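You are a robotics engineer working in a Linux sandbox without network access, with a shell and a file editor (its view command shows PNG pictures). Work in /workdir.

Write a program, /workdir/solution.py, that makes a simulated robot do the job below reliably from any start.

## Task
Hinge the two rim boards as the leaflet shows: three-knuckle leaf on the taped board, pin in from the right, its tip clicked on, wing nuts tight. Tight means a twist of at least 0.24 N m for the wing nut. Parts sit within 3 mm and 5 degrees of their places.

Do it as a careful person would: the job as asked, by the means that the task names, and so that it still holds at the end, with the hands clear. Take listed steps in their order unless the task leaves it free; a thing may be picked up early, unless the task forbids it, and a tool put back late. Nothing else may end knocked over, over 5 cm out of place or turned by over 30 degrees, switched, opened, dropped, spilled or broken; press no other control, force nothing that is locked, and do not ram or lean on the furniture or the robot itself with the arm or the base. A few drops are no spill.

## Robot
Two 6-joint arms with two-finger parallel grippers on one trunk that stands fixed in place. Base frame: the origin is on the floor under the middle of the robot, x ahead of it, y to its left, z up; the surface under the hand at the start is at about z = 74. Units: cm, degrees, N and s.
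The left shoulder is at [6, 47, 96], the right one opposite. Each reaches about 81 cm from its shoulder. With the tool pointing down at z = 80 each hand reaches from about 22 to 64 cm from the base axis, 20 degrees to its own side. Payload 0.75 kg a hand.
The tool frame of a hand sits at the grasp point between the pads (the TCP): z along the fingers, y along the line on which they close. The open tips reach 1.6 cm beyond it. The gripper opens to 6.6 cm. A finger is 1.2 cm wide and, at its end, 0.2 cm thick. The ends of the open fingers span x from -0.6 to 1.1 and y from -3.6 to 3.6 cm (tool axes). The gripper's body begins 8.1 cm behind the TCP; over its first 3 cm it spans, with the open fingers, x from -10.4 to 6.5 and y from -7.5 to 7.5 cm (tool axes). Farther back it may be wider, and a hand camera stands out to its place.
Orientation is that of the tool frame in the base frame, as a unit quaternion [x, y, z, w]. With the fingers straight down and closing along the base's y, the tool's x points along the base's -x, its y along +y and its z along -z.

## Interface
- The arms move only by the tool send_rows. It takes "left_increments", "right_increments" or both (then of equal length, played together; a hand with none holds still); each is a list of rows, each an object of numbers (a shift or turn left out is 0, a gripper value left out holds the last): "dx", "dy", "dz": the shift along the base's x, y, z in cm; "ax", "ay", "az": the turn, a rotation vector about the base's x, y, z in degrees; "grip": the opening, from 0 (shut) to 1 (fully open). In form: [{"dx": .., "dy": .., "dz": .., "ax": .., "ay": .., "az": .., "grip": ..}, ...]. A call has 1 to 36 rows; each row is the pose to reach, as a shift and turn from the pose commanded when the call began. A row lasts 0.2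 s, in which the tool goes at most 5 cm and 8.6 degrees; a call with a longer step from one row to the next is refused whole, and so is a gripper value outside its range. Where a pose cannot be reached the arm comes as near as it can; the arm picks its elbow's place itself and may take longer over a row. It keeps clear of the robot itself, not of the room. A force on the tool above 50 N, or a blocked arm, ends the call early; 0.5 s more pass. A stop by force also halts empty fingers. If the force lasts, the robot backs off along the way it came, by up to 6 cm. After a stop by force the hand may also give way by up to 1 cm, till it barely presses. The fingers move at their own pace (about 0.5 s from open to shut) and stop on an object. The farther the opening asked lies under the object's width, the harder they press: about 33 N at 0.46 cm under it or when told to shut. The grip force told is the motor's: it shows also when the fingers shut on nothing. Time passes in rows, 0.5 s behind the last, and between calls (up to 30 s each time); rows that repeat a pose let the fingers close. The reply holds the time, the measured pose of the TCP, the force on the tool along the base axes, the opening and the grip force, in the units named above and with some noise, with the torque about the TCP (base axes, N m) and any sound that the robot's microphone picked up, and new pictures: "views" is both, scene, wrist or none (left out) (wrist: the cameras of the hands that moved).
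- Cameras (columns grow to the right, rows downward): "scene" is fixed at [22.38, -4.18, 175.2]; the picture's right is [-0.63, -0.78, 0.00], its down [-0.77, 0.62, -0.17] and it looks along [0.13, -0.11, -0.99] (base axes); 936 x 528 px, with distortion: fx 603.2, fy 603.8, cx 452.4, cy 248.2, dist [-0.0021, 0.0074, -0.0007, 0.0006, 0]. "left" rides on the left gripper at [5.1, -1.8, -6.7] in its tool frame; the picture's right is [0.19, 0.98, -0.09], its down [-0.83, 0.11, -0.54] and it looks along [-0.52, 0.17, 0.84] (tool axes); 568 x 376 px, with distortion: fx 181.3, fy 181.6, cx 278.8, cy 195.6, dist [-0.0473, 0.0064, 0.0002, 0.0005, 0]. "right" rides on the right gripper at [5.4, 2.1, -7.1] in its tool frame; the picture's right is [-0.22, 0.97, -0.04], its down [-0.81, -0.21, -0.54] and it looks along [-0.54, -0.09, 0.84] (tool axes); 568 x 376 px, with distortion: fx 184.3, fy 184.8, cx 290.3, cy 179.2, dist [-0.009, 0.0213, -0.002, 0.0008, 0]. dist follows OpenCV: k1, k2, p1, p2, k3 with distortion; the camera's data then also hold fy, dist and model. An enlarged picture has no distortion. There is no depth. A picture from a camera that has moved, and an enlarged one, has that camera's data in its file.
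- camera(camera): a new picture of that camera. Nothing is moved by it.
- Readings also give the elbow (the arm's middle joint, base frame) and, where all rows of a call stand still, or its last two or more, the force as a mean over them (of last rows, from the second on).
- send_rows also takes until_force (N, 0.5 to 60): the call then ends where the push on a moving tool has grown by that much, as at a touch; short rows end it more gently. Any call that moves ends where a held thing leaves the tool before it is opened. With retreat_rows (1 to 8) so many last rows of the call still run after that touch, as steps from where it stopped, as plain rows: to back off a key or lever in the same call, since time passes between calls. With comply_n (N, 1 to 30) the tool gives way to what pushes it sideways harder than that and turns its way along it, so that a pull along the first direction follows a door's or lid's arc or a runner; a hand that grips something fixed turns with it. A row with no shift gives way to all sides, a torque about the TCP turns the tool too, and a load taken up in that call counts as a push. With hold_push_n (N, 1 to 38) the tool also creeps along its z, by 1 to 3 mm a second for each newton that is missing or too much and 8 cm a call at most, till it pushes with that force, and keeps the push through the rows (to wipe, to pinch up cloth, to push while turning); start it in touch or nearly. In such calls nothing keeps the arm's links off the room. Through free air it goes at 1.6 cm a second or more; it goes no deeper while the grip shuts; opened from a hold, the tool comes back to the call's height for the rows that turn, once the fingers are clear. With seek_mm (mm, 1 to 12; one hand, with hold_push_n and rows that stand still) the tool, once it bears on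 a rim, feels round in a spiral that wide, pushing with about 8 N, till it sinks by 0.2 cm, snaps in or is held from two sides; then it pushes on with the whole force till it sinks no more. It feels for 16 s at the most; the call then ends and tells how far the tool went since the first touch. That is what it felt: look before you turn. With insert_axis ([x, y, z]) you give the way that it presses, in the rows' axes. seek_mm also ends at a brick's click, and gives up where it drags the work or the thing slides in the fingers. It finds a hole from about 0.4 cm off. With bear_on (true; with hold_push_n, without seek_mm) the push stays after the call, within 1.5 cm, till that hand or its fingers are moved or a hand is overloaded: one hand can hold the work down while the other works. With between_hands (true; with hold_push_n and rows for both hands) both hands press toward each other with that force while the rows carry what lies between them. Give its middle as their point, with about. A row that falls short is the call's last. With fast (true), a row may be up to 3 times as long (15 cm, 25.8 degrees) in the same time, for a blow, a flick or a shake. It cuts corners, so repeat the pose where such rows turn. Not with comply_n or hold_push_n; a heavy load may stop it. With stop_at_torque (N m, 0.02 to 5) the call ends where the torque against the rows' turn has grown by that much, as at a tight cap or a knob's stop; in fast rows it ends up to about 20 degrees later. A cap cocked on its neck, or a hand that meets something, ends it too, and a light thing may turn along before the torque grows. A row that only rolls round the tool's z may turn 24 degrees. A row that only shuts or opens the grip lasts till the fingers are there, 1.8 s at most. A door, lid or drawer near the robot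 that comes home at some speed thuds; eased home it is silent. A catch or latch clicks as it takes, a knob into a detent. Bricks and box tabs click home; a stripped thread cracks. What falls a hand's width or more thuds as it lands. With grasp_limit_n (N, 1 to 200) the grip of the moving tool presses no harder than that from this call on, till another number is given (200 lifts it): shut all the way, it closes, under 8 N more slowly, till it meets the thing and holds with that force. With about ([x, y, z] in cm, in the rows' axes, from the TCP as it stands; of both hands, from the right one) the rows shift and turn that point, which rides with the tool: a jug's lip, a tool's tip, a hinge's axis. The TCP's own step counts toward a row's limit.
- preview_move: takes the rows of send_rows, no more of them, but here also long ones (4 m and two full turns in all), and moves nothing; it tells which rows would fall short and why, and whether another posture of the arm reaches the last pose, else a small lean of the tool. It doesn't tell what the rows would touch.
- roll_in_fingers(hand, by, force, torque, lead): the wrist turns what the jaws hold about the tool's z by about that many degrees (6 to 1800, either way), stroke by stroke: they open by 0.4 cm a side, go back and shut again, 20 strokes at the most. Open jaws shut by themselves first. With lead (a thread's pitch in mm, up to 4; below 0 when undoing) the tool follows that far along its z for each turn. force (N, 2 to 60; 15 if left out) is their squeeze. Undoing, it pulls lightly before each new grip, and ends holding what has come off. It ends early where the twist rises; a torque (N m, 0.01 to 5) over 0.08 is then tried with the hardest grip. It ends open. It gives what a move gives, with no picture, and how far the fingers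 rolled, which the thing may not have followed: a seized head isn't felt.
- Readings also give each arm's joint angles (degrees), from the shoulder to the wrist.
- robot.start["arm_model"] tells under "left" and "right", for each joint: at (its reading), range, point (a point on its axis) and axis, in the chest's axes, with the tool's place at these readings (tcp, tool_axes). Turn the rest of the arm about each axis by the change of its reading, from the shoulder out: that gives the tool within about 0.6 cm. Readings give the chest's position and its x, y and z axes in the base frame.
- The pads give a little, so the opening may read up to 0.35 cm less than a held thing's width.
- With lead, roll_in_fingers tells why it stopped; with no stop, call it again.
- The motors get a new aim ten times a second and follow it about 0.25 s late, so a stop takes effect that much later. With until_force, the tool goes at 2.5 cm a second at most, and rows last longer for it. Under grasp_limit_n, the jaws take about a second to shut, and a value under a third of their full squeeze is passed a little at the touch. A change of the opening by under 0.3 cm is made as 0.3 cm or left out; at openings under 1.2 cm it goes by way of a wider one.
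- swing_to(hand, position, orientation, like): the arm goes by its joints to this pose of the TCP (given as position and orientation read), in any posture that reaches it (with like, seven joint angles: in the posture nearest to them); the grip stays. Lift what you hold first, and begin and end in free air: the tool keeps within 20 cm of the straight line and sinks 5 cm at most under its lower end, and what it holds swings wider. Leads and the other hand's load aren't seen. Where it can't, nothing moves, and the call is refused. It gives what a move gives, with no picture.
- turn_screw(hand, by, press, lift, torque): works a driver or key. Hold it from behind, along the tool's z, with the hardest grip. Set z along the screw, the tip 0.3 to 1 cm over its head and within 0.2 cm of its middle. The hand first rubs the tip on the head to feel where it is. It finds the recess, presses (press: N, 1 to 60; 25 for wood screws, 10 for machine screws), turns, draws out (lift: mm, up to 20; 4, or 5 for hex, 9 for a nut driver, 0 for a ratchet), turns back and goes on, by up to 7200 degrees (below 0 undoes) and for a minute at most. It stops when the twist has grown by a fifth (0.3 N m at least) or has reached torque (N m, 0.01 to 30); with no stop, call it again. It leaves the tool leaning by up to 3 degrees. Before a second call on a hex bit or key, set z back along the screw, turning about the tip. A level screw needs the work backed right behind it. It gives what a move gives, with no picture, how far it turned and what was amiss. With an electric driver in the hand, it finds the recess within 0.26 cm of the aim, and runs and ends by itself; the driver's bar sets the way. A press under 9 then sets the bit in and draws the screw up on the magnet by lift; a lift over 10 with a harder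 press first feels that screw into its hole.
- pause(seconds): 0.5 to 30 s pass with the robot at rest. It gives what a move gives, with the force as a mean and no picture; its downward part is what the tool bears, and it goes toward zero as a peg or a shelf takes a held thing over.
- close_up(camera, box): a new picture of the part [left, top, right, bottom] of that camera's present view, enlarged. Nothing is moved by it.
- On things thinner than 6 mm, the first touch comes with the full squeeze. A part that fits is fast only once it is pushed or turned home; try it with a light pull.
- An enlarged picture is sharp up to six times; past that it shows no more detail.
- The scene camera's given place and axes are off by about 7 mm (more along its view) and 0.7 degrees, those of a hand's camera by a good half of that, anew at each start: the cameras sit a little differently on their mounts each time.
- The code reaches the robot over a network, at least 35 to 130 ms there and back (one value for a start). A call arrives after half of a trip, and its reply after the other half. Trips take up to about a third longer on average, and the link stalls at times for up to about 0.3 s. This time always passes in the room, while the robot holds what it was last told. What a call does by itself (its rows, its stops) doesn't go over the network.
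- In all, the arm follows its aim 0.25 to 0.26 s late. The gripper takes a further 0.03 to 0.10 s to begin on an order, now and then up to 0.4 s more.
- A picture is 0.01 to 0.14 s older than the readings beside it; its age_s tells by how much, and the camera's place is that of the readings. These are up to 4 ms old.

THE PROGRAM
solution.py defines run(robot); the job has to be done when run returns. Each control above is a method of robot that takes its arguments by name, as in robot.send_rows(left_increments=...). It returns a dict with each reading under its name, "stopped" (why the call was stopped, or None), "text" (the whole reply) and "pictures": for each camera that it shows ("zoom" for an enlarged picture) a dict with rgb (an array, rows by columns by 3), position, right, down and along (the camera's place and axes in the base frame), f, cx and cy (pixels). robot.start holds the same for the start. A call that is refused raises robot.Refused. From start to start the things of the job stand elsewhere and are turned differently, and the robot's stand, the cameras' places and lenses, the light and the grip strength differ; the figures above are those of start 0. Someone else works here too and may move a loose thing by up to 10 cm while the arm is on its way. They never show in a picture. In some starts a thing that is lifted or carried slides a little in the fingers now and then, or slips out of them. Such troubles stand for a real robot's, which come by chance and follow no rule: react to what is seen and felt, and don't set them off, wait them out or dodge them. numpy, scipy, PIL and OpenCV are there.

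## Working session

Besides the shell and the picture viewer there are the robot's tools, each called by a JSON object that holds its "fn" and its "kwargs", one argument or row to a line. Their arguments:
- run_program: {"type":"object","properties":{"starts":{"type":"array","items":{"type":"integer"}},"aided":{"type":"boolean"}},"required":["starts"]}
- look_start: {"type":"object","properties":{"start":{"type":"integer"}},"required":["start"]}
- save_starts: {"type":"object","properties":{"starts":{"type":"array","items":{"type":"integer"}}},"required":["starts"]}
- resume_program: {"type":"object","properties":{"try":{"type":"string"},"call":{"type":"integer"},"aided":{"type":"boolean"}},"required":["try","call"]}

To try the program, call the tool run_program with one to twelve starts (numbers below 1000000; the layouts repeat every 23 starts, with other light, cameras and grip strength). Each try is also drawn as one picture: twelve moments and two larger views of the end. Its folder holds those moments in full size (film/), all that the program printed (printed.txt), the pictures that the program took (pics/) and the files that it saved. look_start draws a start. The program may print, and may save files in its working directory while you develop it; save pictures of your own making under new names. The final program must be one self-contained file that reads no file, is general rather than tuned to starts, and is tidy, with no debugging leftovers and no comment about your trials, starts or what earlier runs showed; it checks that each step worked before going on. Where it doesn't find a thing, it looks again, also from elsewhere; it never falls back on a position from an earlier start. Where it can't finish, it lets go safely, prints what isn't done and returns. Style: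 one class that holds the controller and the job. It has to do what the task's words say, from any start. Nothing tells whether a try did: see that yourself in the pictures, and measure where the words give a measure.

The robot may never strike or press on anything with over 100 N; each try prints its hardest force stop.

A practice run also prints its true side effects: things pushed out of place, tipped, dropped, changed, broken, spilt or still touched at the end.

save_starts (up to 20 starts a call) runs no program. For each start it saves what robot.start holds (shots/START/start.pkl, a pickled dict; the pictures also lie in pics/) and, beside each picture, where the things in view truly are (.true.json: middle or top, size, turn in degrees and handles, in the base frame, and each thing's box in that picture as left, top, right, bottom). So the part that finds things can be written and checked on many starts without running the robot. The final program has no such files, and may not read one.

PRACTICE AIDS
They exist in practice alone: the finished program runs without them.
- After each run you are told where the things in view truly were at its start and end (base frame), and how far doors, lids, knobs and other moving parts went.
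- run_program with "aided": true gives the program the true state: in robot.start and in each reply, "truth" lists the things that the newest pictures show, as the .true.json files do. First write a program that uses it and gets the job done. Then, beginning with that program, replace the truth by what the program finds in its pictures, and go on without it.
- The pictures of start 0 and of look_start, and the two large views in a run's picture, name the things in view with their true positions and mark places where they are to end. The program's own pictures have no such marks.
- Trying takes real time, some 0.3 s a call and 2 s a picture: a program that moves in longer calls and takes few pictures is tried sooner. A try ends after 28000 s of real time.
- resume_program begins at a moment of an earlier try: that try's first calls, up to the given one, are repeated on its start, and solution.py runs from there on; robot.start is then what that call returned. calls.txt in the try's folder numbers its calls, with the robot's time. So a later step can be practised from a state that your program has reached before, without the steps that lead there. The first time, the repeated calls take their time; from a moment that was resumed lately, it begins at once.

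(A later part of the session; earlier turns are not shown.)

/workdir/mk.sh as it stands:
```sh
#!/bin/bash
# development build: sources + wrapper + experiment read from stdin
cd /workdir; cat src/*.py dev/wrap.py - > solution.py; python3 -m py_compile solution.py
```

```bash
cd /workdir && wc -l src/* && cat go.sh && cat src/20_shapes.py
```

```text
    65 src/10_geom.py
    62 src/15_kin.py
   194 src/20_shapes.py
   236 src/30_vision.py
   424 src/40_base.py
   229 src/50_find.py
    95 src/55_locate.py
    95 src/60_plan.py
   200 src/70_handle.py
   335 src/80_fit.py
    41 src/90_job.py
  1976 total
#!/bin/bash
cd /workdir; if [ -n "$1" ]; then grep "CHECKPOINT $2 " runs/$1/out.txt; echo "def run(robot): go(robot,'$1/ck_$2.pkl')" | ./mk.sh; else echo "def run(robot): go(robot)" | ./mk.sh; fi

# ---------------------------------------------------------------- shapes
# Dimensions are those of a kit of size 1; the size of the kit at hand is measured.
# Board frame: origin on the top at the middle of the seam, x towards the tape, z up.

BOARD = np.array([10.9, 6.95, 3.7])
STUD_X, STUD_Y, STUD_HEIGHT = 3.38, 2.87, 0.95
PLATE = 0.27
AXIS_HEIGHT = 0.87
HINGE_END = 4.35
PIN_LENGTH = 10.0
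CAP_LENGTH, CAP_RADIUS = 1.78, 0.735
NUT_SPAN, PITCH = 3.2, 0.1
OPEN = 6.6
FORK_WIDE, FORK_SNUG, FORK_PLAY = 1.9, 1.3, 32  # openings round a nut's hub, and the free turn
FINGER_END = np.array([0.34, 0.0, 1.57])
NAMES = {"leaf3": "three-knuckle leaf", "leaf2": "two-knuckle leaf", "pin": "pin",
         "tip": "pin tip", "nut": "wing nut"}
# Each kind of part, how many there are, and the least score at which one counts as seen.
KIT = {"leaf3": (1, 0.4), "leaf2": (1, 0.4), "pin": (1, 0.55), "nut": (4, 0.45), "tip": (1, 0.55)}
REGRIP = 4.0  # what a put-down costs in a plan
TIGHT = 0.7  # N m as read: well above the 0.24 asked for, since the reading includes friction


def solid(points):
    """A convex body: its corners and its face planes."""
    hull = ConvexHull(points)
    return hull.points[hull.vertices], np.unique(hull.equations.round(6), axis=0)


def box(xs, ys, zs):
    return np.array([(x, y, z) for x in xs for y in ys for z in zs], float)


def ring(radius, z, centre=(0.0, 0.0)):
    a = np.linspace(0, 2 * np.pi, 33)
    return np.c_[centre[0] + radius * np.cos(a), centre[1] + radius * np.sin(a), np.full(33, z)]


def lathe(profile, centre=(0.0, 0.0)):
    """Corners of the body that (radius, z) pairs make when spun about z."""
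    return np.vstack([ring(radius, z, centre) for radius, z in profile])


def make_shape(size, bodies, marks=(), point=np.inf):
    """Convex bodies, whose silhouettes show, and lines that show on their faces.

    The outline beyond the height point is short but telling, and gets more weight.
    """
    return SimpleNamespace(solids=[solid(size * body) for body in bodies], point=size * point,
                           marks=[size * np.array(mark, float) for mark in marks])


def board_shape(size):
    length, width, height = BOARD
    studs = [lathe([(0.29, 0), (0.29, STUD_HEIGHT - 0.07), (0.22, STUD_HEIGHT)], (x, y))
             for x in (-STUD_X, STUD_X) for y in (-STUD_Y, STUD_Y)]
    block = np.vstack([box((-length, length), (-width, width), (-height, -0.1)),
                       box((0.1 - length, length - 0.1), (0.1 - width, width - 0.1), [0])])
    lines = [[(x, 0.2 - width, 0), (x, width - 0.2, 0)] for x in (-0.11, 0.11, 8.075, 10.23)]
    return make_shape(size, [block] + studs, lines)


def brackets_shape(size):
    """The lugs that hold the boards to the table."""
    return make_shape(size, [box(xs, (side * BOARD[1], side * 9.1), (-BOARD[2], 0.6 - BOARD[2]))
                             for xs in ((4.2, 6.55), (-8.2, -5.85)) for side in (1, -1)])


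def leaf_shape(size, knuckles):
    """Origin under the middle of the hinge axis, the plate towards x."""
    barrel = apply(shift(z=AXIS_HEIGHT) @ turn(x=90), lathe([(0.6, -0.81), (0.6, 0.81)]))
    bodies = [box((0.72, 4.95), (-4.37, 4.37), (0, PLATE))]
    for y in (np.arange(knuckles) - (knuckles - 1) / 2) * 3.53:
        web = box((0.4, 0.8), (-0.81, 0.81), (0.05, 0.45))
        bodies.append(np.vstack([barrel, web]) + (0, y, 0))
    return make_shape(size, bodies, [ring(0.35, PLATE, (STUD_X, y)) for y in (-STUD_Y, STUD_Y)])


def cap_body():
    return lathe([(CAP_RADIUS, 0), (CAP_RADIUS, -1.47), (0.48, -CAP_LENGTH)])


def pin_shape(size):
    """Origin under the head, z towards the point."""
    shaft = lathe([(0.285, 0), (0.285, PIN_LENGTH - 0.52), (0.215, PIN_LENGTH - 0.15),
                   (0.11, PIN_LENGTH)])
    return make_shape(size, [cap_body(), shaft], point=PIN_LENGTH - 0.6)


def tip_shape(size):
    """Origin in the mouth of the bore, z out of it."""
    return make_shape(size, [cap_body()])


def nut_shape(size):
    """Origin in the middle of the seat, z up the bore, the wings along y."""
    edge = [(0.5, 0.12), (0.79, 0.12), (1.57, 0.9), (1.59, 1.49), (1.54, 1.67), (1.375, 1.77),
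            (1.12, 1.775), (0.95, 1.68), (0.5, 0.96)]
    wing = np.array([(x, y, z) for x in (-0.14, 0.14) for y, z in edge])
    hub = lathe([(0.635, 0), (0.54, 0.92)])
    return make_shape(size, [hub, wing, wing * (1, -1, 1)], [ring(0.33, 0), ring(0.33, 0.92)])


def finger_shape(width):
    """Both fingers at an opening, in the tool's frame."""
    root = [(1.72, 0.66, -5), (-2.56, 0.66, -5), (2.12, 3.08, -5), (-2.0, 3.08, -5)]
    finger = np.vstack([box((-0.17, 0.84), (0, 0.18), [FINGER_END[2]]), root]) + (0, width / 2, 0)
    return make_shape(1, [finger, finger * (1, -1, 1)])


def stances(kind, size):
    """The ways a part rests on a level surface, with its middle over the origin."""
    if kind == "nut":
        poses = [shift(-0.8, 0, 0.635) @ turn(y=90), np.eye(4)]
    elif kind == "tip":
        poses = [shift(CAP_LENGTH / 2, 0, CAP_RADIUS) @ turn(y=90), turn(y=180)]
    elif kind == "pin":
        poses = [shift(-4, 0, CAP_RADIUS) @ turn(y=92)]
    else:
        poses = [shift(-2.2)]
    return [shift(*pose[:3, 3] * (size - 1)) @ pose for pose in poses]


def spins(kind):
    """Turns of a part that leave it looking the same."""
    return np.array([turn(z=z) for z in range(0, 360, 12 if kind in ("pin", "tip") else 360)])


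def spun_like(kind, pose, other):
    """Of the poses in which a part looks the same, the one nearest to another pose."""
    m = pose[:3, :3].T @ other[:3, :3]
    period = {"pin": 0.1, "tip": 0.1, "nut": 180}.get(kind, 360)
    return pose @ turn(z=period * round(heading((m[0, 0] + m[1, 1], m[1, 0] - m[0, 1])) / period))


def corners_of(shape):
    return np.vstack([corners for corners, _ in shape.solids])


def grips_for(kind, size):
    """Ways to hold a part: the tool's poses in the part's frame, the widths, and costs."""
    rows = []

    def add(centre, frame, width, leans, bites, cost=0.0):
        for lean, flip, (aside, depth) in product(leans, (0, 180), bites):
            pose = (shift(*size * np.array(centre)) @ frame @ turn(y=180 + lean) @ turn(z=flip)
                    @ shift(*(aside, 0, depth) - FINGER_END))
            rows.append((pose, width * size, cost + 0.5 * abs(aside) + 0.5 * (bites[0][1] - depth)))

    if kind == "nut":
        add((0, 0, 1.2), turn(), NUT_SPAN, range(-130, 131, 10),
            [(0, 0.7), (0, 0.4), (0.3, 0.3), (-0.3, 0.3)])
        add((0, 0, 0.55), turn(x=90), 1.15, np.r_[-120:-59:15, 60:121:15], [(0, 0.25)], 1.5)
    elif kind in ("pin", "tip"):
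        add((0, 0, -0.95), turn(), 2 * CAP_RADIUS, range(50, 181 if kind == "tip" else 136, 5),
            [(0, 0.45), (0, 0.3)])
        if kind == "tip":
            add((0, 0, -0.95), turn(), 2 * CAP_RADIUS, np.r_[50:71:5, 110:161:5], [(0, 0.1)], 1.5)
    else:
        leans = np.arange(-45, 46, 7.5)
        if kind == "leaf3":
            add((0, 0, AXIS_HEIGHT), turn(), 1.62, leans, [(0, 0.1)])
        else:
            add((0, 0, AXIS_HEIGHT), turn(), 5.15, leans, [(0, -0.17)])
        for y, cant in product([0] if kind == "leaf3" else [-1.765, 1.765], (0, -15, -30, -42)):
            add((0, y, AXIS_HEIGHT), turn(y=cant) @ turn(z=90), 1.2, range(-30, 31, 15),
                [(0, 0.5)], 12.0)
        inner = -0.6 if kind == "leaf3" else 0.72
        for side, cant in product((1, -1), (0, -8, 8)):
            add(((inner + 4.95) / 2, side * 3.6, 0.1 - 0.03 * abs(cant)), turn(y=cant) @ turn(z=90),
                4.95 - inner, side * np.arange(20, 56, 5), [(0, 0.35)], 16 + abs(cant) / 4)
    poses, widths, costs = map(np.array, zip(*rows))
    return SimpleNamespace(poses=poses, widths=widths, costs=costs)


def push_poses():
    """Tool poses in which a side of the shut fingers bears on the origin along z, and costs."""
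    faces = ((0, 11, (0.98, 0)), (180, 20, (-0.42, 0)), (-90, 24, (0.28, 0.49)), (90, 24, (0.28, -0.49)))
    rows = [(spin @ turn(y=270 + slope + lean) @ turn(z=roll + skew) @ shift(-x, -y, -0.87),
             (lean / 10) ** 2 + (skew / 12) ** 2)
            for spin, (roll, slope, (x, y)), lean, skew
            in product(spins("tip"), faces, (-6, 0, 6, 12), (-12, 0, 12))]
    return map(np.array, zip(*rows))


def hand_points(width):
    """Outermost points of the fingers, for one or many openings, and of the hand's body."""
    end, root = box((-0.17, 0.84), [0.2], [1.57]), box((-2.6, 2.1), [3.1], [-5])
    finger = np.vstack([end * (1, 0, 1), *np.linspace(end, root, 9)])
    finger = finger + np.multiply.outer(width, [[0, 0.5, 0]])
    body = np.vstack([box((-10.4, -6), (-2.5, 2.5), [-8.8]), box((-3, 3), (-7.5, 7.5), [-8.1]),
                      box([6.5], (-3, 3), [-6]), box((-4, 4), (-4, 4), [-18])])
    return np.concatenate([finger, finger * (1, -1, 1)], axis=-2), body
```

```bash
cd /workdir && cat src/70_handle.py
```

```text
    # ------------------------------------------------------------ taking and putting down

    def load_pose(self, arm):
        return self.tool(arm) @ arm.load.hold

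    def holding(self, arm):
        return abs(self.width(arm) - arm.load.width) < 0.35

    def rise(self, arm, height=3.0, **options):
        self.glide(arm, shift(z=height) @ self.tool(arm), 0.25, **options)

    def lower(self, arm, goal, point=FINGER_END, within=0.08, depth=0.0):
        """Come straight down to a pose, slowly at the last; gives how far above it the tool is."""
        if not self.glide(arm, shift(z=0.8) @ goal, 0.15):
            return np.inf
        return self.sink(arm, apply(goal, point), point, within, depth)

    def check_load(self, arm):
        """Measure how the load sits in the fingers; False if it is not there."""
        load = arm.load
        shape = self.shapes[load.kind]
        if not self.holding(arm):
            return False
        extent = norm(np.ptp(corners_of(shape), axis=0)) / 2
        pose = self.load_pose(arm)
        view = self.photo(arm, self.middle(load.kind, pose), extent + 0.3)
        pivot = self.tool(arm) @ shift(*FINGER_END - 0.3 * UP)
        best = (pose, None, 0)
        rolls = (0, 18, -18) if load.kind == "nut" else (0,)
        for slid, turned, roll in product((0, 0.25, -0.25), (0, 7, -7, 15, -15), rolls):
            guess = pivot @ shift(z=slid) @ turn(y=turned) @ inv(pivot) @ pose @ turn(z=roll)
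            best = max(best, self.refit([view], shape, guess, [0.1] * 3 + [3] * 3,
                                        (24, 16, 10, 6, 4, 4, 4)), key=lambda fit: fit[2])
            if best[2] > 0.78:
                break
        log('load', load.kind, self.width(arm), best[2], gap(load.hold, inv(self.tool(arm)) @ best[0])); show(view, [(shape, best[0])], 'load')  # DEV
        if best[2] > 0.4:
            load.hold = inv(self.tool(arm)) @ best[0]
        return best[2] > 0.4

    def pick(self, move, part):
        """Take a part and lift it; False if it has moved, or is not held as planned."""
        arm, before = move.arm, part.pose
        self.park(self.other(arm))
        if not self.travel(arm, shift(z=3) @ part.pose @ move.grip, grip=OPEN):
            return False
        if not self.sight(arm, part, 0.8) and not hasattr(part, "looked_again"):
            part.looked_again = True
            return False
        if norm(gap(before, part.pose) / ([1] * 3 + [15] * 3)) > 1:
            return False
        goal = part.pose @ move.grip
        self.grip(arm, min(move.width + 1.0, OPEN))
        if self.lower(arm, goal, depth=0.6 * (part.kind == "nut" and part.rolled)) > 0.35:
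            log('NOTE pick blocked')  # DEV
            self.rise(arm)
            return False
        log('at grip', gap(goal @ shift(*FINGER_END), self.tool(arm) @ shift(*FINGER_END)))  # DEV
        self.grip(arm, 0)
        hold = inv(self.tool(arm)) @ part.pose
        hold[1, 3] -= apply(hold @ move.grip, FINGER_END)[1]
        arm.load = SimpleNamespace(kind=part.kind, hold=hold, width=move.width - 0.1)
        if self.holding(arm):
            self.rise(arm)
            if self.check_load(arm):
                self.forget(part)
                self.note_rest(part)
                return True
            if self.width(arm) > 0.12:
                self.glide(arm, shift(z=0.3) @ goal, 0.1)
        log('LOST AT PICK', self.width(arm), move.width)  # DEV
        self.let_go(arm, min(move.width + 1.0, OPEN) - self.width(arm))
        self.rise(arm)
        return False

    def let_go(self, arm, margin=1.0):
        """Open the fingers gently; the part as it was held last."""
        part = SimpleNamespace(kind=arm.load.kind, pose=self.load_pose(arm), score=1)
        width, arm.load = self.width(arm), None
        self.grip(arm, width + 0.1)
        self.grip(arm, width + margin)
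        return part

    def put_down(self, arm, stop, goal):
        """Set the load on a stop with the tool at a goal; failing that, on whatever is under it."""
        if stop is not None and self.travel(arm, shift(z=3) @ goal):
            corners = corners_of(self.shapes[arm.load.kind])
            low, level = (apply(pose, corners)[:, 2].min() for pose in (goal @ arm.load.hold, stop))
            self.lower(arm, shift(z=max(level - low, 0)) @ goal, within=0.4, depth=0.1)
            log('at drop', gap(stop, self.load_pose(arm)))  # DEV
        elif self.width(arm) > 0.12:
            self.creep(arm, self.tool(arm)[:3, 3] - 15 * UP, np.zeros(3), -UP, 15, 0.25, 0.8)
        self.loose.insert(0, self.let_go(arm, 1.3))
        self.rise(arm)
        self.chart()

    def rake(self, part):
        """Pinch a small part that no proper grip reaches, and drag it to a nearer or freer place."""
        corners, middle = apply(part.pose, corners_of(self.shapes[part.kind])), self.middle(part.kind, part.pose)
        spot, width = np.r_[middle[:2], corners[:, 2].min()], 2 * norm(corners - middle, axis=1).max() + 0.5
        arm = min(self.arms, key=lambda arm: norm(spot - arm.shoulder))
        poses = np.array([pointing(spot, bearing, tilt) @ shift(-0.013 * tilt, 0, 0.004 * tilt - 0.2)
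                          @ turn(z=roll) @ shift(*-FINGER_END) for bearing, tilt, roll
                          in product(range(0, 360, 10), range(0, 66, 5), (0, 180))])
        costs = self.pose_costs(arm, poses, width, 3 * UP) + self.random.uniform(0, 0.3, len(poses))
        log('RAKE', costs.min(), arm.name, poses[costs.argmin()][:3, 2])  # DEV
        if np.isinf(costs.min()):
            return False
        goal, pulls = poses[costs.argmin()], ring(6, 0.3)
        lanes = lookup(grown(self.heights, 2.4), np.linspace(spot, spot + pulls, 8)) > spot[2] + 0.4
        pull = pulls[(3 * lanes.sum(axis=0) + norm(spot + pulls - arm.shoulder, axis=1)).argmin()]
        self.park(self.other(arm))
        if self.travel(arm, shift(z=3) @ goal, grip=width) and self.lower(arm, goal, within=0.2) < 0.5:
            self.grip(arm, 0)
            self.glide(arm, shift(*pull) @ goal, 0.1)
            part.pose = shift(*pull * [1, 1, 0] * (self.width(arm) > 0.12)) @ part.pose
            self.grip(arm, self.width(arm) + 0.1)
            self.grip(arm, width)
        self.rise(arm)
        return True

    def fetch(self, kind, seats, away, penalty):
        """Get a part into a hand, held so that it can go to one of the seats; gives the arm."""
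        setbacks = 0
        for _ in range(20):
            part = self.find(kind)
            middle = self.middle(kind, part.pose)
            arms = sorted(self.arms, key=lambda arm: norm(middle - arm.shoulder) + 12 * arm.parked)
            if not any(self.look_at(arm, middle, 8) and self.sight(arm, part, 1.5) for arm in arms):
                log('GHOST', kind, middle)  # DEV
                self.ghosts.append((kind, middle))
                self.forget(part)
                self.survey()
                continue
            for leeway in (0, 1, 2.5):
                move = self.plan(part, seats, away, penalty, setbacks, leeway)
                if move.cost < 40:
                    break
            log('plan', kind, move.cost, move.arm.name, move.width, angle((part.pose @ move.grip)[:3, 2], -UP), None if move.stop is None else (move.stop[:3, 3], round(angle(move.stop[:3, 2], UP)), round(angle((move.stop @ move.grip)[:3, 2], -UP))))  # DEV
            if np.isinf(move.cost):
                if kind not in ("nut", "tip") or not self.rake(part):
                    self.forget(part)
                    self.loose.append(part)
                    self.survey()
            elif not self.pick(move, part):
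                setbacks += 1
            elif move.stop is None:
                return move.arm
            else:
                self.put_down(move.arm, move.stop, move.stop @ move.grip)
        raise RuntimeError(f"the {NAMES[kind]} could not be picked up")

    def present(self, arm, seats, away):
        """Carry the load to the seat that suits the arm best, stopping short by away."""
        self.chart()
        for slack in (0.15, 0.4):
            poses = shift(z=slack) @ seats[:, None] @ spins(arm.load.kind) @ inv(arm.load.hold)
            costs = self.pose_costs(arm, poses, self.width(arm), away, 2.5)
            if np.isfinite(costs.min()):
                return self.travel(arm, shift(*away) @ poses.reshape(-1, 4, 4)[costs.argmin()])
        return False

    def aligned(self, arm, seat):
        """The tool pose that brings a round load to a seat with the least turn."""
        pose = self.load_pose(arm)
        pose = turn(*np.degrees(np.cross(pose[:3, 2], seat[:3, 2]))) @ pose
        pose[:3, 3] = seat[:3, 3]
        return pose @ inv(arm.load.hold)

    def unload(self, arm):
        """Put what the hand may still hold down on a free place."""
        if arm.load and self.width(arm) > 0.12:
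            self.chart()
            stops = self.stops(SimpleNamespace(kind=arm.load.kind, pose=self.load_pose(arm)))
            stops = (stops[:, None] @ spins(arm.load.kind)).reshape(-1, 4, 4)
            goals = shift(z=0.2) @ stops @ inv(arm.load.hold)
            costs = self.pose_costs(arm, goals, self.width(arm) + 1.3, 3 * UP)
            if np.isfinite(costs).any():
                self.put_down(arm, stops[costs.argmin()], goals[costs.argmin()])
            else:
                self.put_down(arm, None, None)
        arm.load = None

    def deliver(self, kind, seats, away, offer, penalty):
        """Fetch a part and offer it to one of its seats until it goes on; gives the arm."""
        seats = np.array(seats)
        for _ in range(6):
            arm = self.fetch(kind, seats, away, penalty)
            for _ in range(4):
                if not (self.present(arm, seats, away) and self.check_load(arm)):
                    break
                if offer(arm):
                    return arm
                log('OFFER FAILED', kind)  # DEV
            log('UNLOAD', kind, self.width(arm))  # DEV
            self.unload(arm)
            if self.width(arm) < 0.12:
                self.survey()
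        raise RuntimeError(f"the {NAMES[kind]} does not go on")
```

```bash
cd /workdir && cat src/80_fit.py src/90_job.py
```

```text
    # ------------------------------------------------------------ the leaves

    def offer_leaf(self, arm, place, rest):
        """Lower the held leaf over its two studs; True if both have entered their holes."""
        top = STUD_HEIGHT * self.size
        holes = self.size * box([STUD_X], (-STUD_Y, STUD_Y), [0])
        board = self.locate_board(arm)
        goal = board @ place @ inv(arm.load.hold)
        point = apply(arm.load.hold, holes.mean(axis=0))
        self.lower(arm, shift(z=top) @ goal, point, 0.055, 0.3)
        self.creep(arm, apply(goal, point) + rest * UP, point, -UP, top)
        if self.check_load(arm):
            if apply(inv(board) @ self.load_pose(arm), holes)[:, 2].max() < top - 0.2:
                return True
        self.rise(arm, 2)
        return False

    def fit_leaf(self, kind):
        """The two-knuckle leaf is let go above its seat, where the fingers meet the other one."""
        place, rest = (turn(), 0.1) if kind == "leaf3" else (turn(z=180), 0.5 * self.size)
        seat = self.board @ place
        arm = self.deliver(kind, [shift(z=rest + 0.1) @ seat], (3.1 - rest) * UP,
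                           lambda arm: self.offer_leaf(arm, place, rest),
                           lambda arm, grip: 1.5 * (grip[0, 0] > 0.5))
        leaf = self.let_go(arm, 0.6)
        self.rise(arm)
        self.grip(arm, OPEN)
        leaf.pose, support = self.locate(arm, leaf, [(self.middle(kind, seat), 6)],
                                         (0.15, 0.15, 0.15, 3, 3, 2), [seat, leaf.pose])
        if support > 0.45 and norm(gap(seat, leaf.pose) / [0.5, 0.5, 0.35, 4, 4, 4]) < 1:
            self.fitted.append(leaf)
            return True
        self.loose.insert(0, leaf)
        return False

    # ------------------------------------------------------------ the pin and its tip

    def offer_pin(self, arm):
        """Feed the held pin into the knuckles; it is drawn back if it does not get half way."""
        length = PIN_LENGTH * self.size
        end = self.sight_hinge(arm, -1)
        mouth, way = end[:3, 3], end[:3, 2]
        correction = self.watch_pin(arm, end)
        for leads in ((2.4, 1.2), (0.9,)):
            if correction is not None:
                self.check_pin(arm, correction)
            goal, point = self.aligned(arm, end), apply(arm.load.hold, (0, 0, length))
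            for lead in leads:
                self.glide(arm, shift(*-(length + lead) * way) @ goal, 0.1)
        self.park(self.other(arm))
        if any(self.start_pin(arm, mouth + lift * UP, point, way) for lift in (0, 0.25, -0.25)):
            for aside in ((0, 0), (0, 0.1), (0, -0.1), (0.12, 0), (-0.12, 0)):
                short = self.creep(arm, apply(end, (*aside, length)), point, way, 4, 0.35, 1.3)
                log('pin short', short)  # DEV
                if short < 5 or not self.holding(arm):
                    return True
                self.creep(arm, mouth + (length - short - 0.6) * way, point, -way, 1, 0.3, 2)
            self.creep(arm, mouth, point, -way, 1, 0.4, 2.5)
        self.glide(arm, shift(*-(length + 2.4) * way) @ goal, 0.1)
        return False

    def start_pin(self, arm, mouth, point, way):
        """Ease the pin's point into the first knuckle, or else back to just before it."""
        if self.creep(arm, mouth + way, point, way, give=0.8) < 0.4:
            return True
        log('NOTE pin start failed')  # DEV
        self.creep(arm, mouth - 0.6 * way, point, -way, 1, 0.3, 2.5)
        return False

    def fit_pin(self):
        """Put the pin in from the right, and push its head home with the fingers if need be."""
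        seat = self.axis_end(self.board, -1)
        away = UP - (PIN_LENGTH * self.size + 2.4) * seat[:3, 2]
        arm = self.deliver("pin", [shift(z=-0.3) @ seat], away, self.offer_pin, lambda arm, grip:
                           6 * (arm is self.left) + 2 * (grip[2, 0] > 0) + 2 * abs(grip[2, 2] - 0.4))
        pin = self.let_go(arm, 0.6)
        self.rise(arm)
        self.grip(arm, OPEN)
        for _ in range(4):
            if not self.locate_cap(arm, pin):
                break
            log('standoff', self.standoff(pin))  # DEV
            if self.standoff(pin) < 0.4:
                self.fitted.append(pin)
                return True
            arm = self.right
            self.park(self.left)
            self.bear_on(arm, pin, 1.3)
            self.withdraw(arm)
        self.loose.insert(0, pin)
        return False

    def offer_tip(self, arm):
        """Slip the held tip over the pin's point; a free right hand backs the pin's head."""
        if arm is self.left and self.right.bearing is None:
            self.bear_on(self.right, self.fitted[2])
        end = self.sight_hinge(arm, 1)
        mouth, way = end[:3, 3], end[:3, 2]
        goal = self.aligned(arm, end)
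        for lead in (3.2, 2.2):
            self.glide(arm, shift(*-lead * way) @ goal, 0.1)
        short = self.creep(arm, mouth - 0.1 * way, arm.load.hold[:3, 3], way, give=0.9)
        log('tip short', short)  # DEV
        if short < 0.8 * self.size and self.width(arm) > 0.12:
            return True
        self.glide(arm, shift(*-3.2 * way) @ goal, 0.1)
        return False

    def bear_on(self, arm, part, give=0.55):
        """Bring the shut fingers up against the outer end of the pin's head or of its tip."""
        poses, costs = push_poses()
        end = self.cap_seat(part) @ shift(z=-CAP_LENGTH * self.size)
        ready = end @ shift(z=-0.8) @ poses
        own_side = arm.side * apply(inv(self.board) @ ready, hand_points(0)[1])[..., 1]
        self.chart(without=part)
        costs = costs + self.pose_costs(arm, shift(z=-0.15) @ ready, 0, 3 * UP)
        costs[own_side.min(axis=1) < 2] = np.inf
        if np.isinf(costs.min()):
            raise RuntimeError(f"the {arm.name} hand does not reach the end of the pin")
        push = poses[costs.argmin()]
        log('bear', arm.name, costs.min(), inv(push)[:3, 3], inv(push)[:3, 2])  # DEV
        self.chart()
        self.travel(arm, shift(z=3) @ ready[costs.argmin()], grip=OPEN)
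        lead = 0.7 if self.locate_cap(arm, part) else 2.2
        x, y, out = apply(inv(end) @ part.pose, (0, 0, -CAP_LENGTH * self.size))
        arm.bearing = inv(push)[:3, 3]
        self.grip(arm, 0)
        self.lower(arm, end @ shift(x, y, out - lead) @ push, arm.bearing, 0.1)
        short = self.creep(arm, apply(end, (x, y, 0.15)), arm.bearing, end[:3, 2], give=give)
        part.pose = self.cap_seat(part) @ shift(z=min(0, 0.15 - short))

    def withdraw(self, arm):
        """Take a hand that bears on an end of the pin away from it."""
        if arm.bearing is not None:
            arm.bearing = None
            self.glide(arm, shift(*0.6 * arm.side * self.board[:3, 1]) @ self.tool(arm), 0.1)
            self.rise(arm)
            self.grip(arm, OPEN)

    def squeeze(self):
        """Press head and tip together between the hands, ever harder; True once they snap.

        Along a stretched arm, friction reads as a large force; that is eased near the limit.
        """
        across = self.board[:3, 1]
        ways = np.array([-arm.side * across for arm in self.arms])
        gains = []
        for arm in self.arms:
            self.take_aim(arm)
            slopes = jacobian(arm.shoulder, self.joints(arm) + arm.errors[:6], arm.bearing)
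            gains.append(np.degrees(slopes[:3]) / 100 / STIFFNESS)

        def places():
            return np.array([apply(self.tool(arm), arm.bearing) for arm in self.arms])

        def press(forces, rows):
            paths = [np.linspace(arm.aim, arm.aim + force @ gain, rows + 1)[1:]
                     for arm, force, gain in zip(self.arms, forces, gains)]
            return self.play(list(zip(self.arms, paths)))

        start, total, self.heard = places(), 0 * ways, ""
        outward = start - [arm.shoulder for arm in self.arms]
        outward /= norm(outward, axis=1, keepdims=True)
        stretched = [self.joints(arm)[2] < 60 for arm in self.arms]
        for _ in range(20):
            drift = places() - start
            log('squeeze', total @ across, *drift @ self.board[:3, :3], *[(np.array(self.state[h + '_force']) @ self.board[:3, :3]).round() for h in HANDS])  # DEV
            drift -= np.outer(drift @ across, across)
            forces = np.array([self.state[hand + "_force"] for hand in HANDS])
            left, right = -(ways * forces).sum(axis=1)
            if "snap" in self.heard or norm(drift, axis=1).max() > 0.6 or max(left, right) > 42:
                break
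            relief = 0.3 * (forces * outward).sum(axis=1) * (norm(forces, axis=1) > 35) * stretched
            more = 2 * ways * [[1], [right < left + 5]] - 8 * drift + relief[:, None] * outward
            total += more
            if not press(more, 2):
                return "snap" in self.heard
        press(-total, 10)
        return "snap" in self.heard

    def fit_tip(self):
        seat, pin = self.axis_end(self.board, 1), self.fitted[2]
        arm = self.deliver("tip", [shift(z=-0.25) @ seat], UP - 3.2 * seat[:3, 2], self.offer_tip,
                           lambda arm, grip: 6 if arm is self.right else 30 * max(0, 0.45 - grip[2, 2]))
        snapped = False
        if arm is self.left:
            arm.bearing = arm.load.hold[:3, 3]
            snapped = self.squeeze()
            arm.bearing = None
        tip = self.let_go(arm, 0.6)
        self.rise(arm)
        self.grip(arm, OPEN)
        self.withdraw(self.right)
        self.fitted.append(tip)
        for _ in range(10):
            if snapped or not self.locate_cap(arm, tip):
                break
            self.park(self.right)
            self.bear_on(self.left, tip)
            self.bear_on(self.right, pin)
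            snapped, arm = self.squeeze(), self.left
            self.withdraw(self.left)
            self.withdraw(self.right)
            if self.locate_cap(self.left, tip) and self.locate_cap(self.right, pin):
                log('ends', norm((tip.pose - pin.pose)[:3, 3]) - 2 * HINGE_END * self.size)  # DEV
                snapped |= norm((tip.pose - pin.pose)[:3, 3]) < 2 * HINGE_END * self.size + 0.15
        if not snapped:
            self.loose.insert(0, self.fitted.pop())
        return snapped

    # ------------------------------------------------------------ the wing nuts

    def offer_nut(self, arm, stud):
        """Set the held nut on a stud and start its thread; True if it then bears a pull.

        The hand turns about the line from its wrist to the nut, so the arm's big joints rest.
        """
        top = self.locate_board(arm, (apply(self.board, stud), 2.5)) @ shift(*stud)
        point, goal = arm.load.hold[:3, 3], self.aligned(arm, top)
        line = (point + HAND * UP) / norm(point + HAND * UP)
        sweep = min(400 / np.clip(angle(goal[:3, 2], -UP), 10, 25),
                    2 * (175 - abs(self.solve(arm, goal)[5])))

        def swivel(degrees):
            return shift(*point) @ turn(*degrees * line) @ shift(*-point)

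        self.lower(arm, goal @ swivel(-sweep / 2), point, 0.055, 0.4)
        log('nut on', (self.load_pose(arm) - top)[:3, 3], self.state[arm.name + '_force'])  # DEV
        self.take_aim(arm)
        start = forward(arm.shoulder, arm.aim)
        self.play([(arm, [inverse(arm.shoulder, start @ swivel(by)) for by in np.linspace(0, sweep, 12)])])
        rest = apply(self.tool(arm), point)
        self.follow(arm, [self.joints(arm) - 0.7 * SHOULDER], 0.1)
        log('nut pull', sweep, rest - top[:3, 3], apply(self.tool(arm), point)[2] - rest[2], self.state[arm.name + '_force'])  # DEV
        if not self.holding(arm) or apply(self.tool(arm), point)[2] < rest[2] + 0.17:
            self.follow(arm, [self.joints(arm)])
            return True
        self.rise(arm, 1.5)
        return False

    def fork_for(self, nut):
        """The arm that comes most upright over a nut, and its tool's pose about the nut's seat."""
        for tilt, arm in product(range(0, 37, 2), sorted(self.arms, key=lambda arm: arm.parked)):
            height = 1.05 * self.size + 0.009 * tilt
            pose = pointing(height * UP, heading(nut.pose[:3, 3] - arm.shoulder), tilt) @ shift(z=-1.07)
            poses = np.array([shift(*nut.pose[:3, 3] + lift * UP) @ pose for lift in (-1, 2)])
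            if joint_room(inverse(arm.shoulder, poses) - arm.errors[:6]).min() > 4 + 4 * arm.parked:
                log('fork', arm.name, tilt)  # DEV
                return arm, pose
        raise RuntimeError("a wing nut is out of reach for turning")

    def roll(self, arm, to, rate=22, **options):
        """Turn the wrist alone, by at most rate degrees a row; False if it meets resistance."""
        for _ in range(4):
            self.take_aim(arm)
            by = to - arm.aim[5]
            path = list(np.linspace(arm.aim, arm.aim + by * ROLL, int(abs(by) / rate) + 2)[1:])
            if self.play([(arm, path + path[-1:])], **options):
                return True
            if "left the tool" not in self.state["text"]:
                break
        return False

    def twist(self, arm):
        """Turn the wrist on in small steps; True once the nut withstands the full twist."""
        self.take_aim(arm)
        for _ in range(24):
            if arm.aim[5] > JOINT_HIGH[5] or not self.roll(arm, arm.aim[5] + 1.6):
                break
            torque = -self.tool(arm)[:3, 2] @ self.state[arm.name + "_torque"]
            log('  twist', self.joints(arm)[5], arm.aim[5] - self.joints(arm)[5], torque)  # DEV
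            if torque > TIGHT:
                return True
        return False

    def drive_nut(self, nut):
        """Run a started nut down by half turns, with the fingers astride it; True when tight."""
        arm, pose = self.fork_for(nut)
        seated, bias = self.board[2, 3] + PLATE * self.size, np.zeros(3)
        wide, snug = FORK_WIDE * self.size, FORK_SNUG * self.size

        def move(*lifts):
            spots = [nut.pose[:3, 3] + lift * UP for lift in lifts]
            route = np.array([self.solve(arm, shift(*spot + bias) @ pose) for spot in spots])
            route[:, 5] = self.joints(arm)[5]
            self.follow(arm, route, 0.15, grip=wide)
            return spots[-1] + (pose - self.tool(arm))[:3, 3]

        self.park(self.other(arm))
        self.travel(arm, shift(*nut.pose[:3, 3] + 2.4 * UP) @ pose, grip=OPEN)
        smooth, total = False, 0
        for stroke in range(30):
            if (not smooth or stroke % 4 == 1) and self.locate_nut(arm, nut) is None:
                self.grip(arm, OPEN)
                if self.locate_nut(arm, nut) is None:
                    return False
            wings = self.joints(arm)[5] + heading(nut.pose[:3, 1] @ self.tool(arm)[:3, :3])
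            start = wrapped(wings + 75, 180) - 75
            self.roll(arm, start, grip=wide)
            miss = move(1.4, 1, 0.6, 0.3, 0)
            smooth, tight = miss[2] > -0.45, False
            if smooth:
                bias = (bias + 0.6 * miss).clip(-0.3, 0.3)
                free = (nut.pose[2, 3] - seated - 0.17) / PITCH * 360 > 158 - start - FORK_PLAY
                smooth = self.roll(arm, 158, 15 if free else 3, stop_at_torque=0.25, grip=snug)
                tight, smooth = not smooth and self.twist(arm), smooth and free
                turned = max(0, self.joints(arm)[5] - start - FORK_PLAY)
                total += turned; log('stroke', stroke, smooth, round(start), round(total), miss, nut.pose[2, 3] - seated, -self.tool(arm)[:3, 2] @ self.state[arm.name + "_torque"])  # DEV
                nut.pose = nut.pose @ turn(z=-turned)
                nut.pose[2, 3] = max(seated, nut.pose[2, 3] - PITCH * turned / 360)
                self.roll(arm, start + turned, grip=wide)
            move(0.7, 1.4, 2)
            if tight:
                height = self.locate_nut(arm, nut)
                log('tight at', height)  # DEV
                if height is not None and height < PLATE * self.size + 0.3:
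                    return True
        raise RuntimeError("a wing nut does not run down its stud")

    def fit_nut(self, x, y):
        stud = self.size * np.array([x, y, STUD_HEIGHT])
        seats = [self.board @ shift(*stud) @ turn(z=yaw) for yaw in range(0, 360, 15)]
        arm = self.deliver("nut", seats, 2 * UP, lambda arm: self.offer_nut(arm, stud),
                           lambda arm, grip: np.interp(angle(grip[:3, 2], -UP), (20, 41), (0, 4), right=np.inf))
        nut = self.let_go(arm)
        nut.pose = shift(*apply(self.board, stud)) @ turn(z=heading(nut.pose[:, 0]))
        self.rise(arm)
        self.fitted.append(nut)
        self.chart()
        if self.drive_nut(nut):
            return True
        self.fitted.pop()
        self.survey()
        return False

    # ------------------------------------------------------------ the whole job

    def agenda(self):
        """The steps in the leaflet's order; each gives True once it is seen to be done."""
        steps = [("three-knuckle leaf on the taped board", lambda: self.fit_leaf("leaf3")),
                 ("two-knuckle leaf on the other board", lambda: self.fit_leaf("leaf2")),
                 ("pin in from the right", self.fit_pin), ("tip clicked on", self.fit_tip)]
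        for (row, x), (hand, y) in product((("far", STUD_X), ("near", -STUD_X)),
                                           (("left", STUD_Y), ("right", -STUD_Y))):
            steps.append((f"{row} {hand} wing nut tight", lambda x=x, y=y: self.fit_nut(x, y)))
        return steps

    def prepare(self):
        self.find_board()
        self.calibrate()
        self.align_scene()
        self.survey()

    def assemble(self):
        for name, step in self.agenda()[len(self.fitted):]:
            if not any(step() for _ in range(4)):
                raise RuntimeError(f"four attempts failed at: {name}")
            self.done += 1
            checkpoint(f's{self.done}')  # DEV

    def run(self):
        try:
            if self.table is None:  # DEV
                self.prepare(); checkpoint('s0')  # DEV
            self.assemble()
        except (RuntimeError, self.robot.Refused) as error:
            traceback.print_exc(file=sys.stdout)  # DEV
            print(f"Stopped: {error}.")
            print("Not done:", "; ".join(name for name, _ in self.agenda()[self.done:]))
        for arm in self.arms:
            try:
                self.unload(arm)
                self.park(arm)
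            except (RuntimeError, self.robot.Refused) as error:
                print(f"The {arm.name} hand could not be taken clear: {error}.")
```

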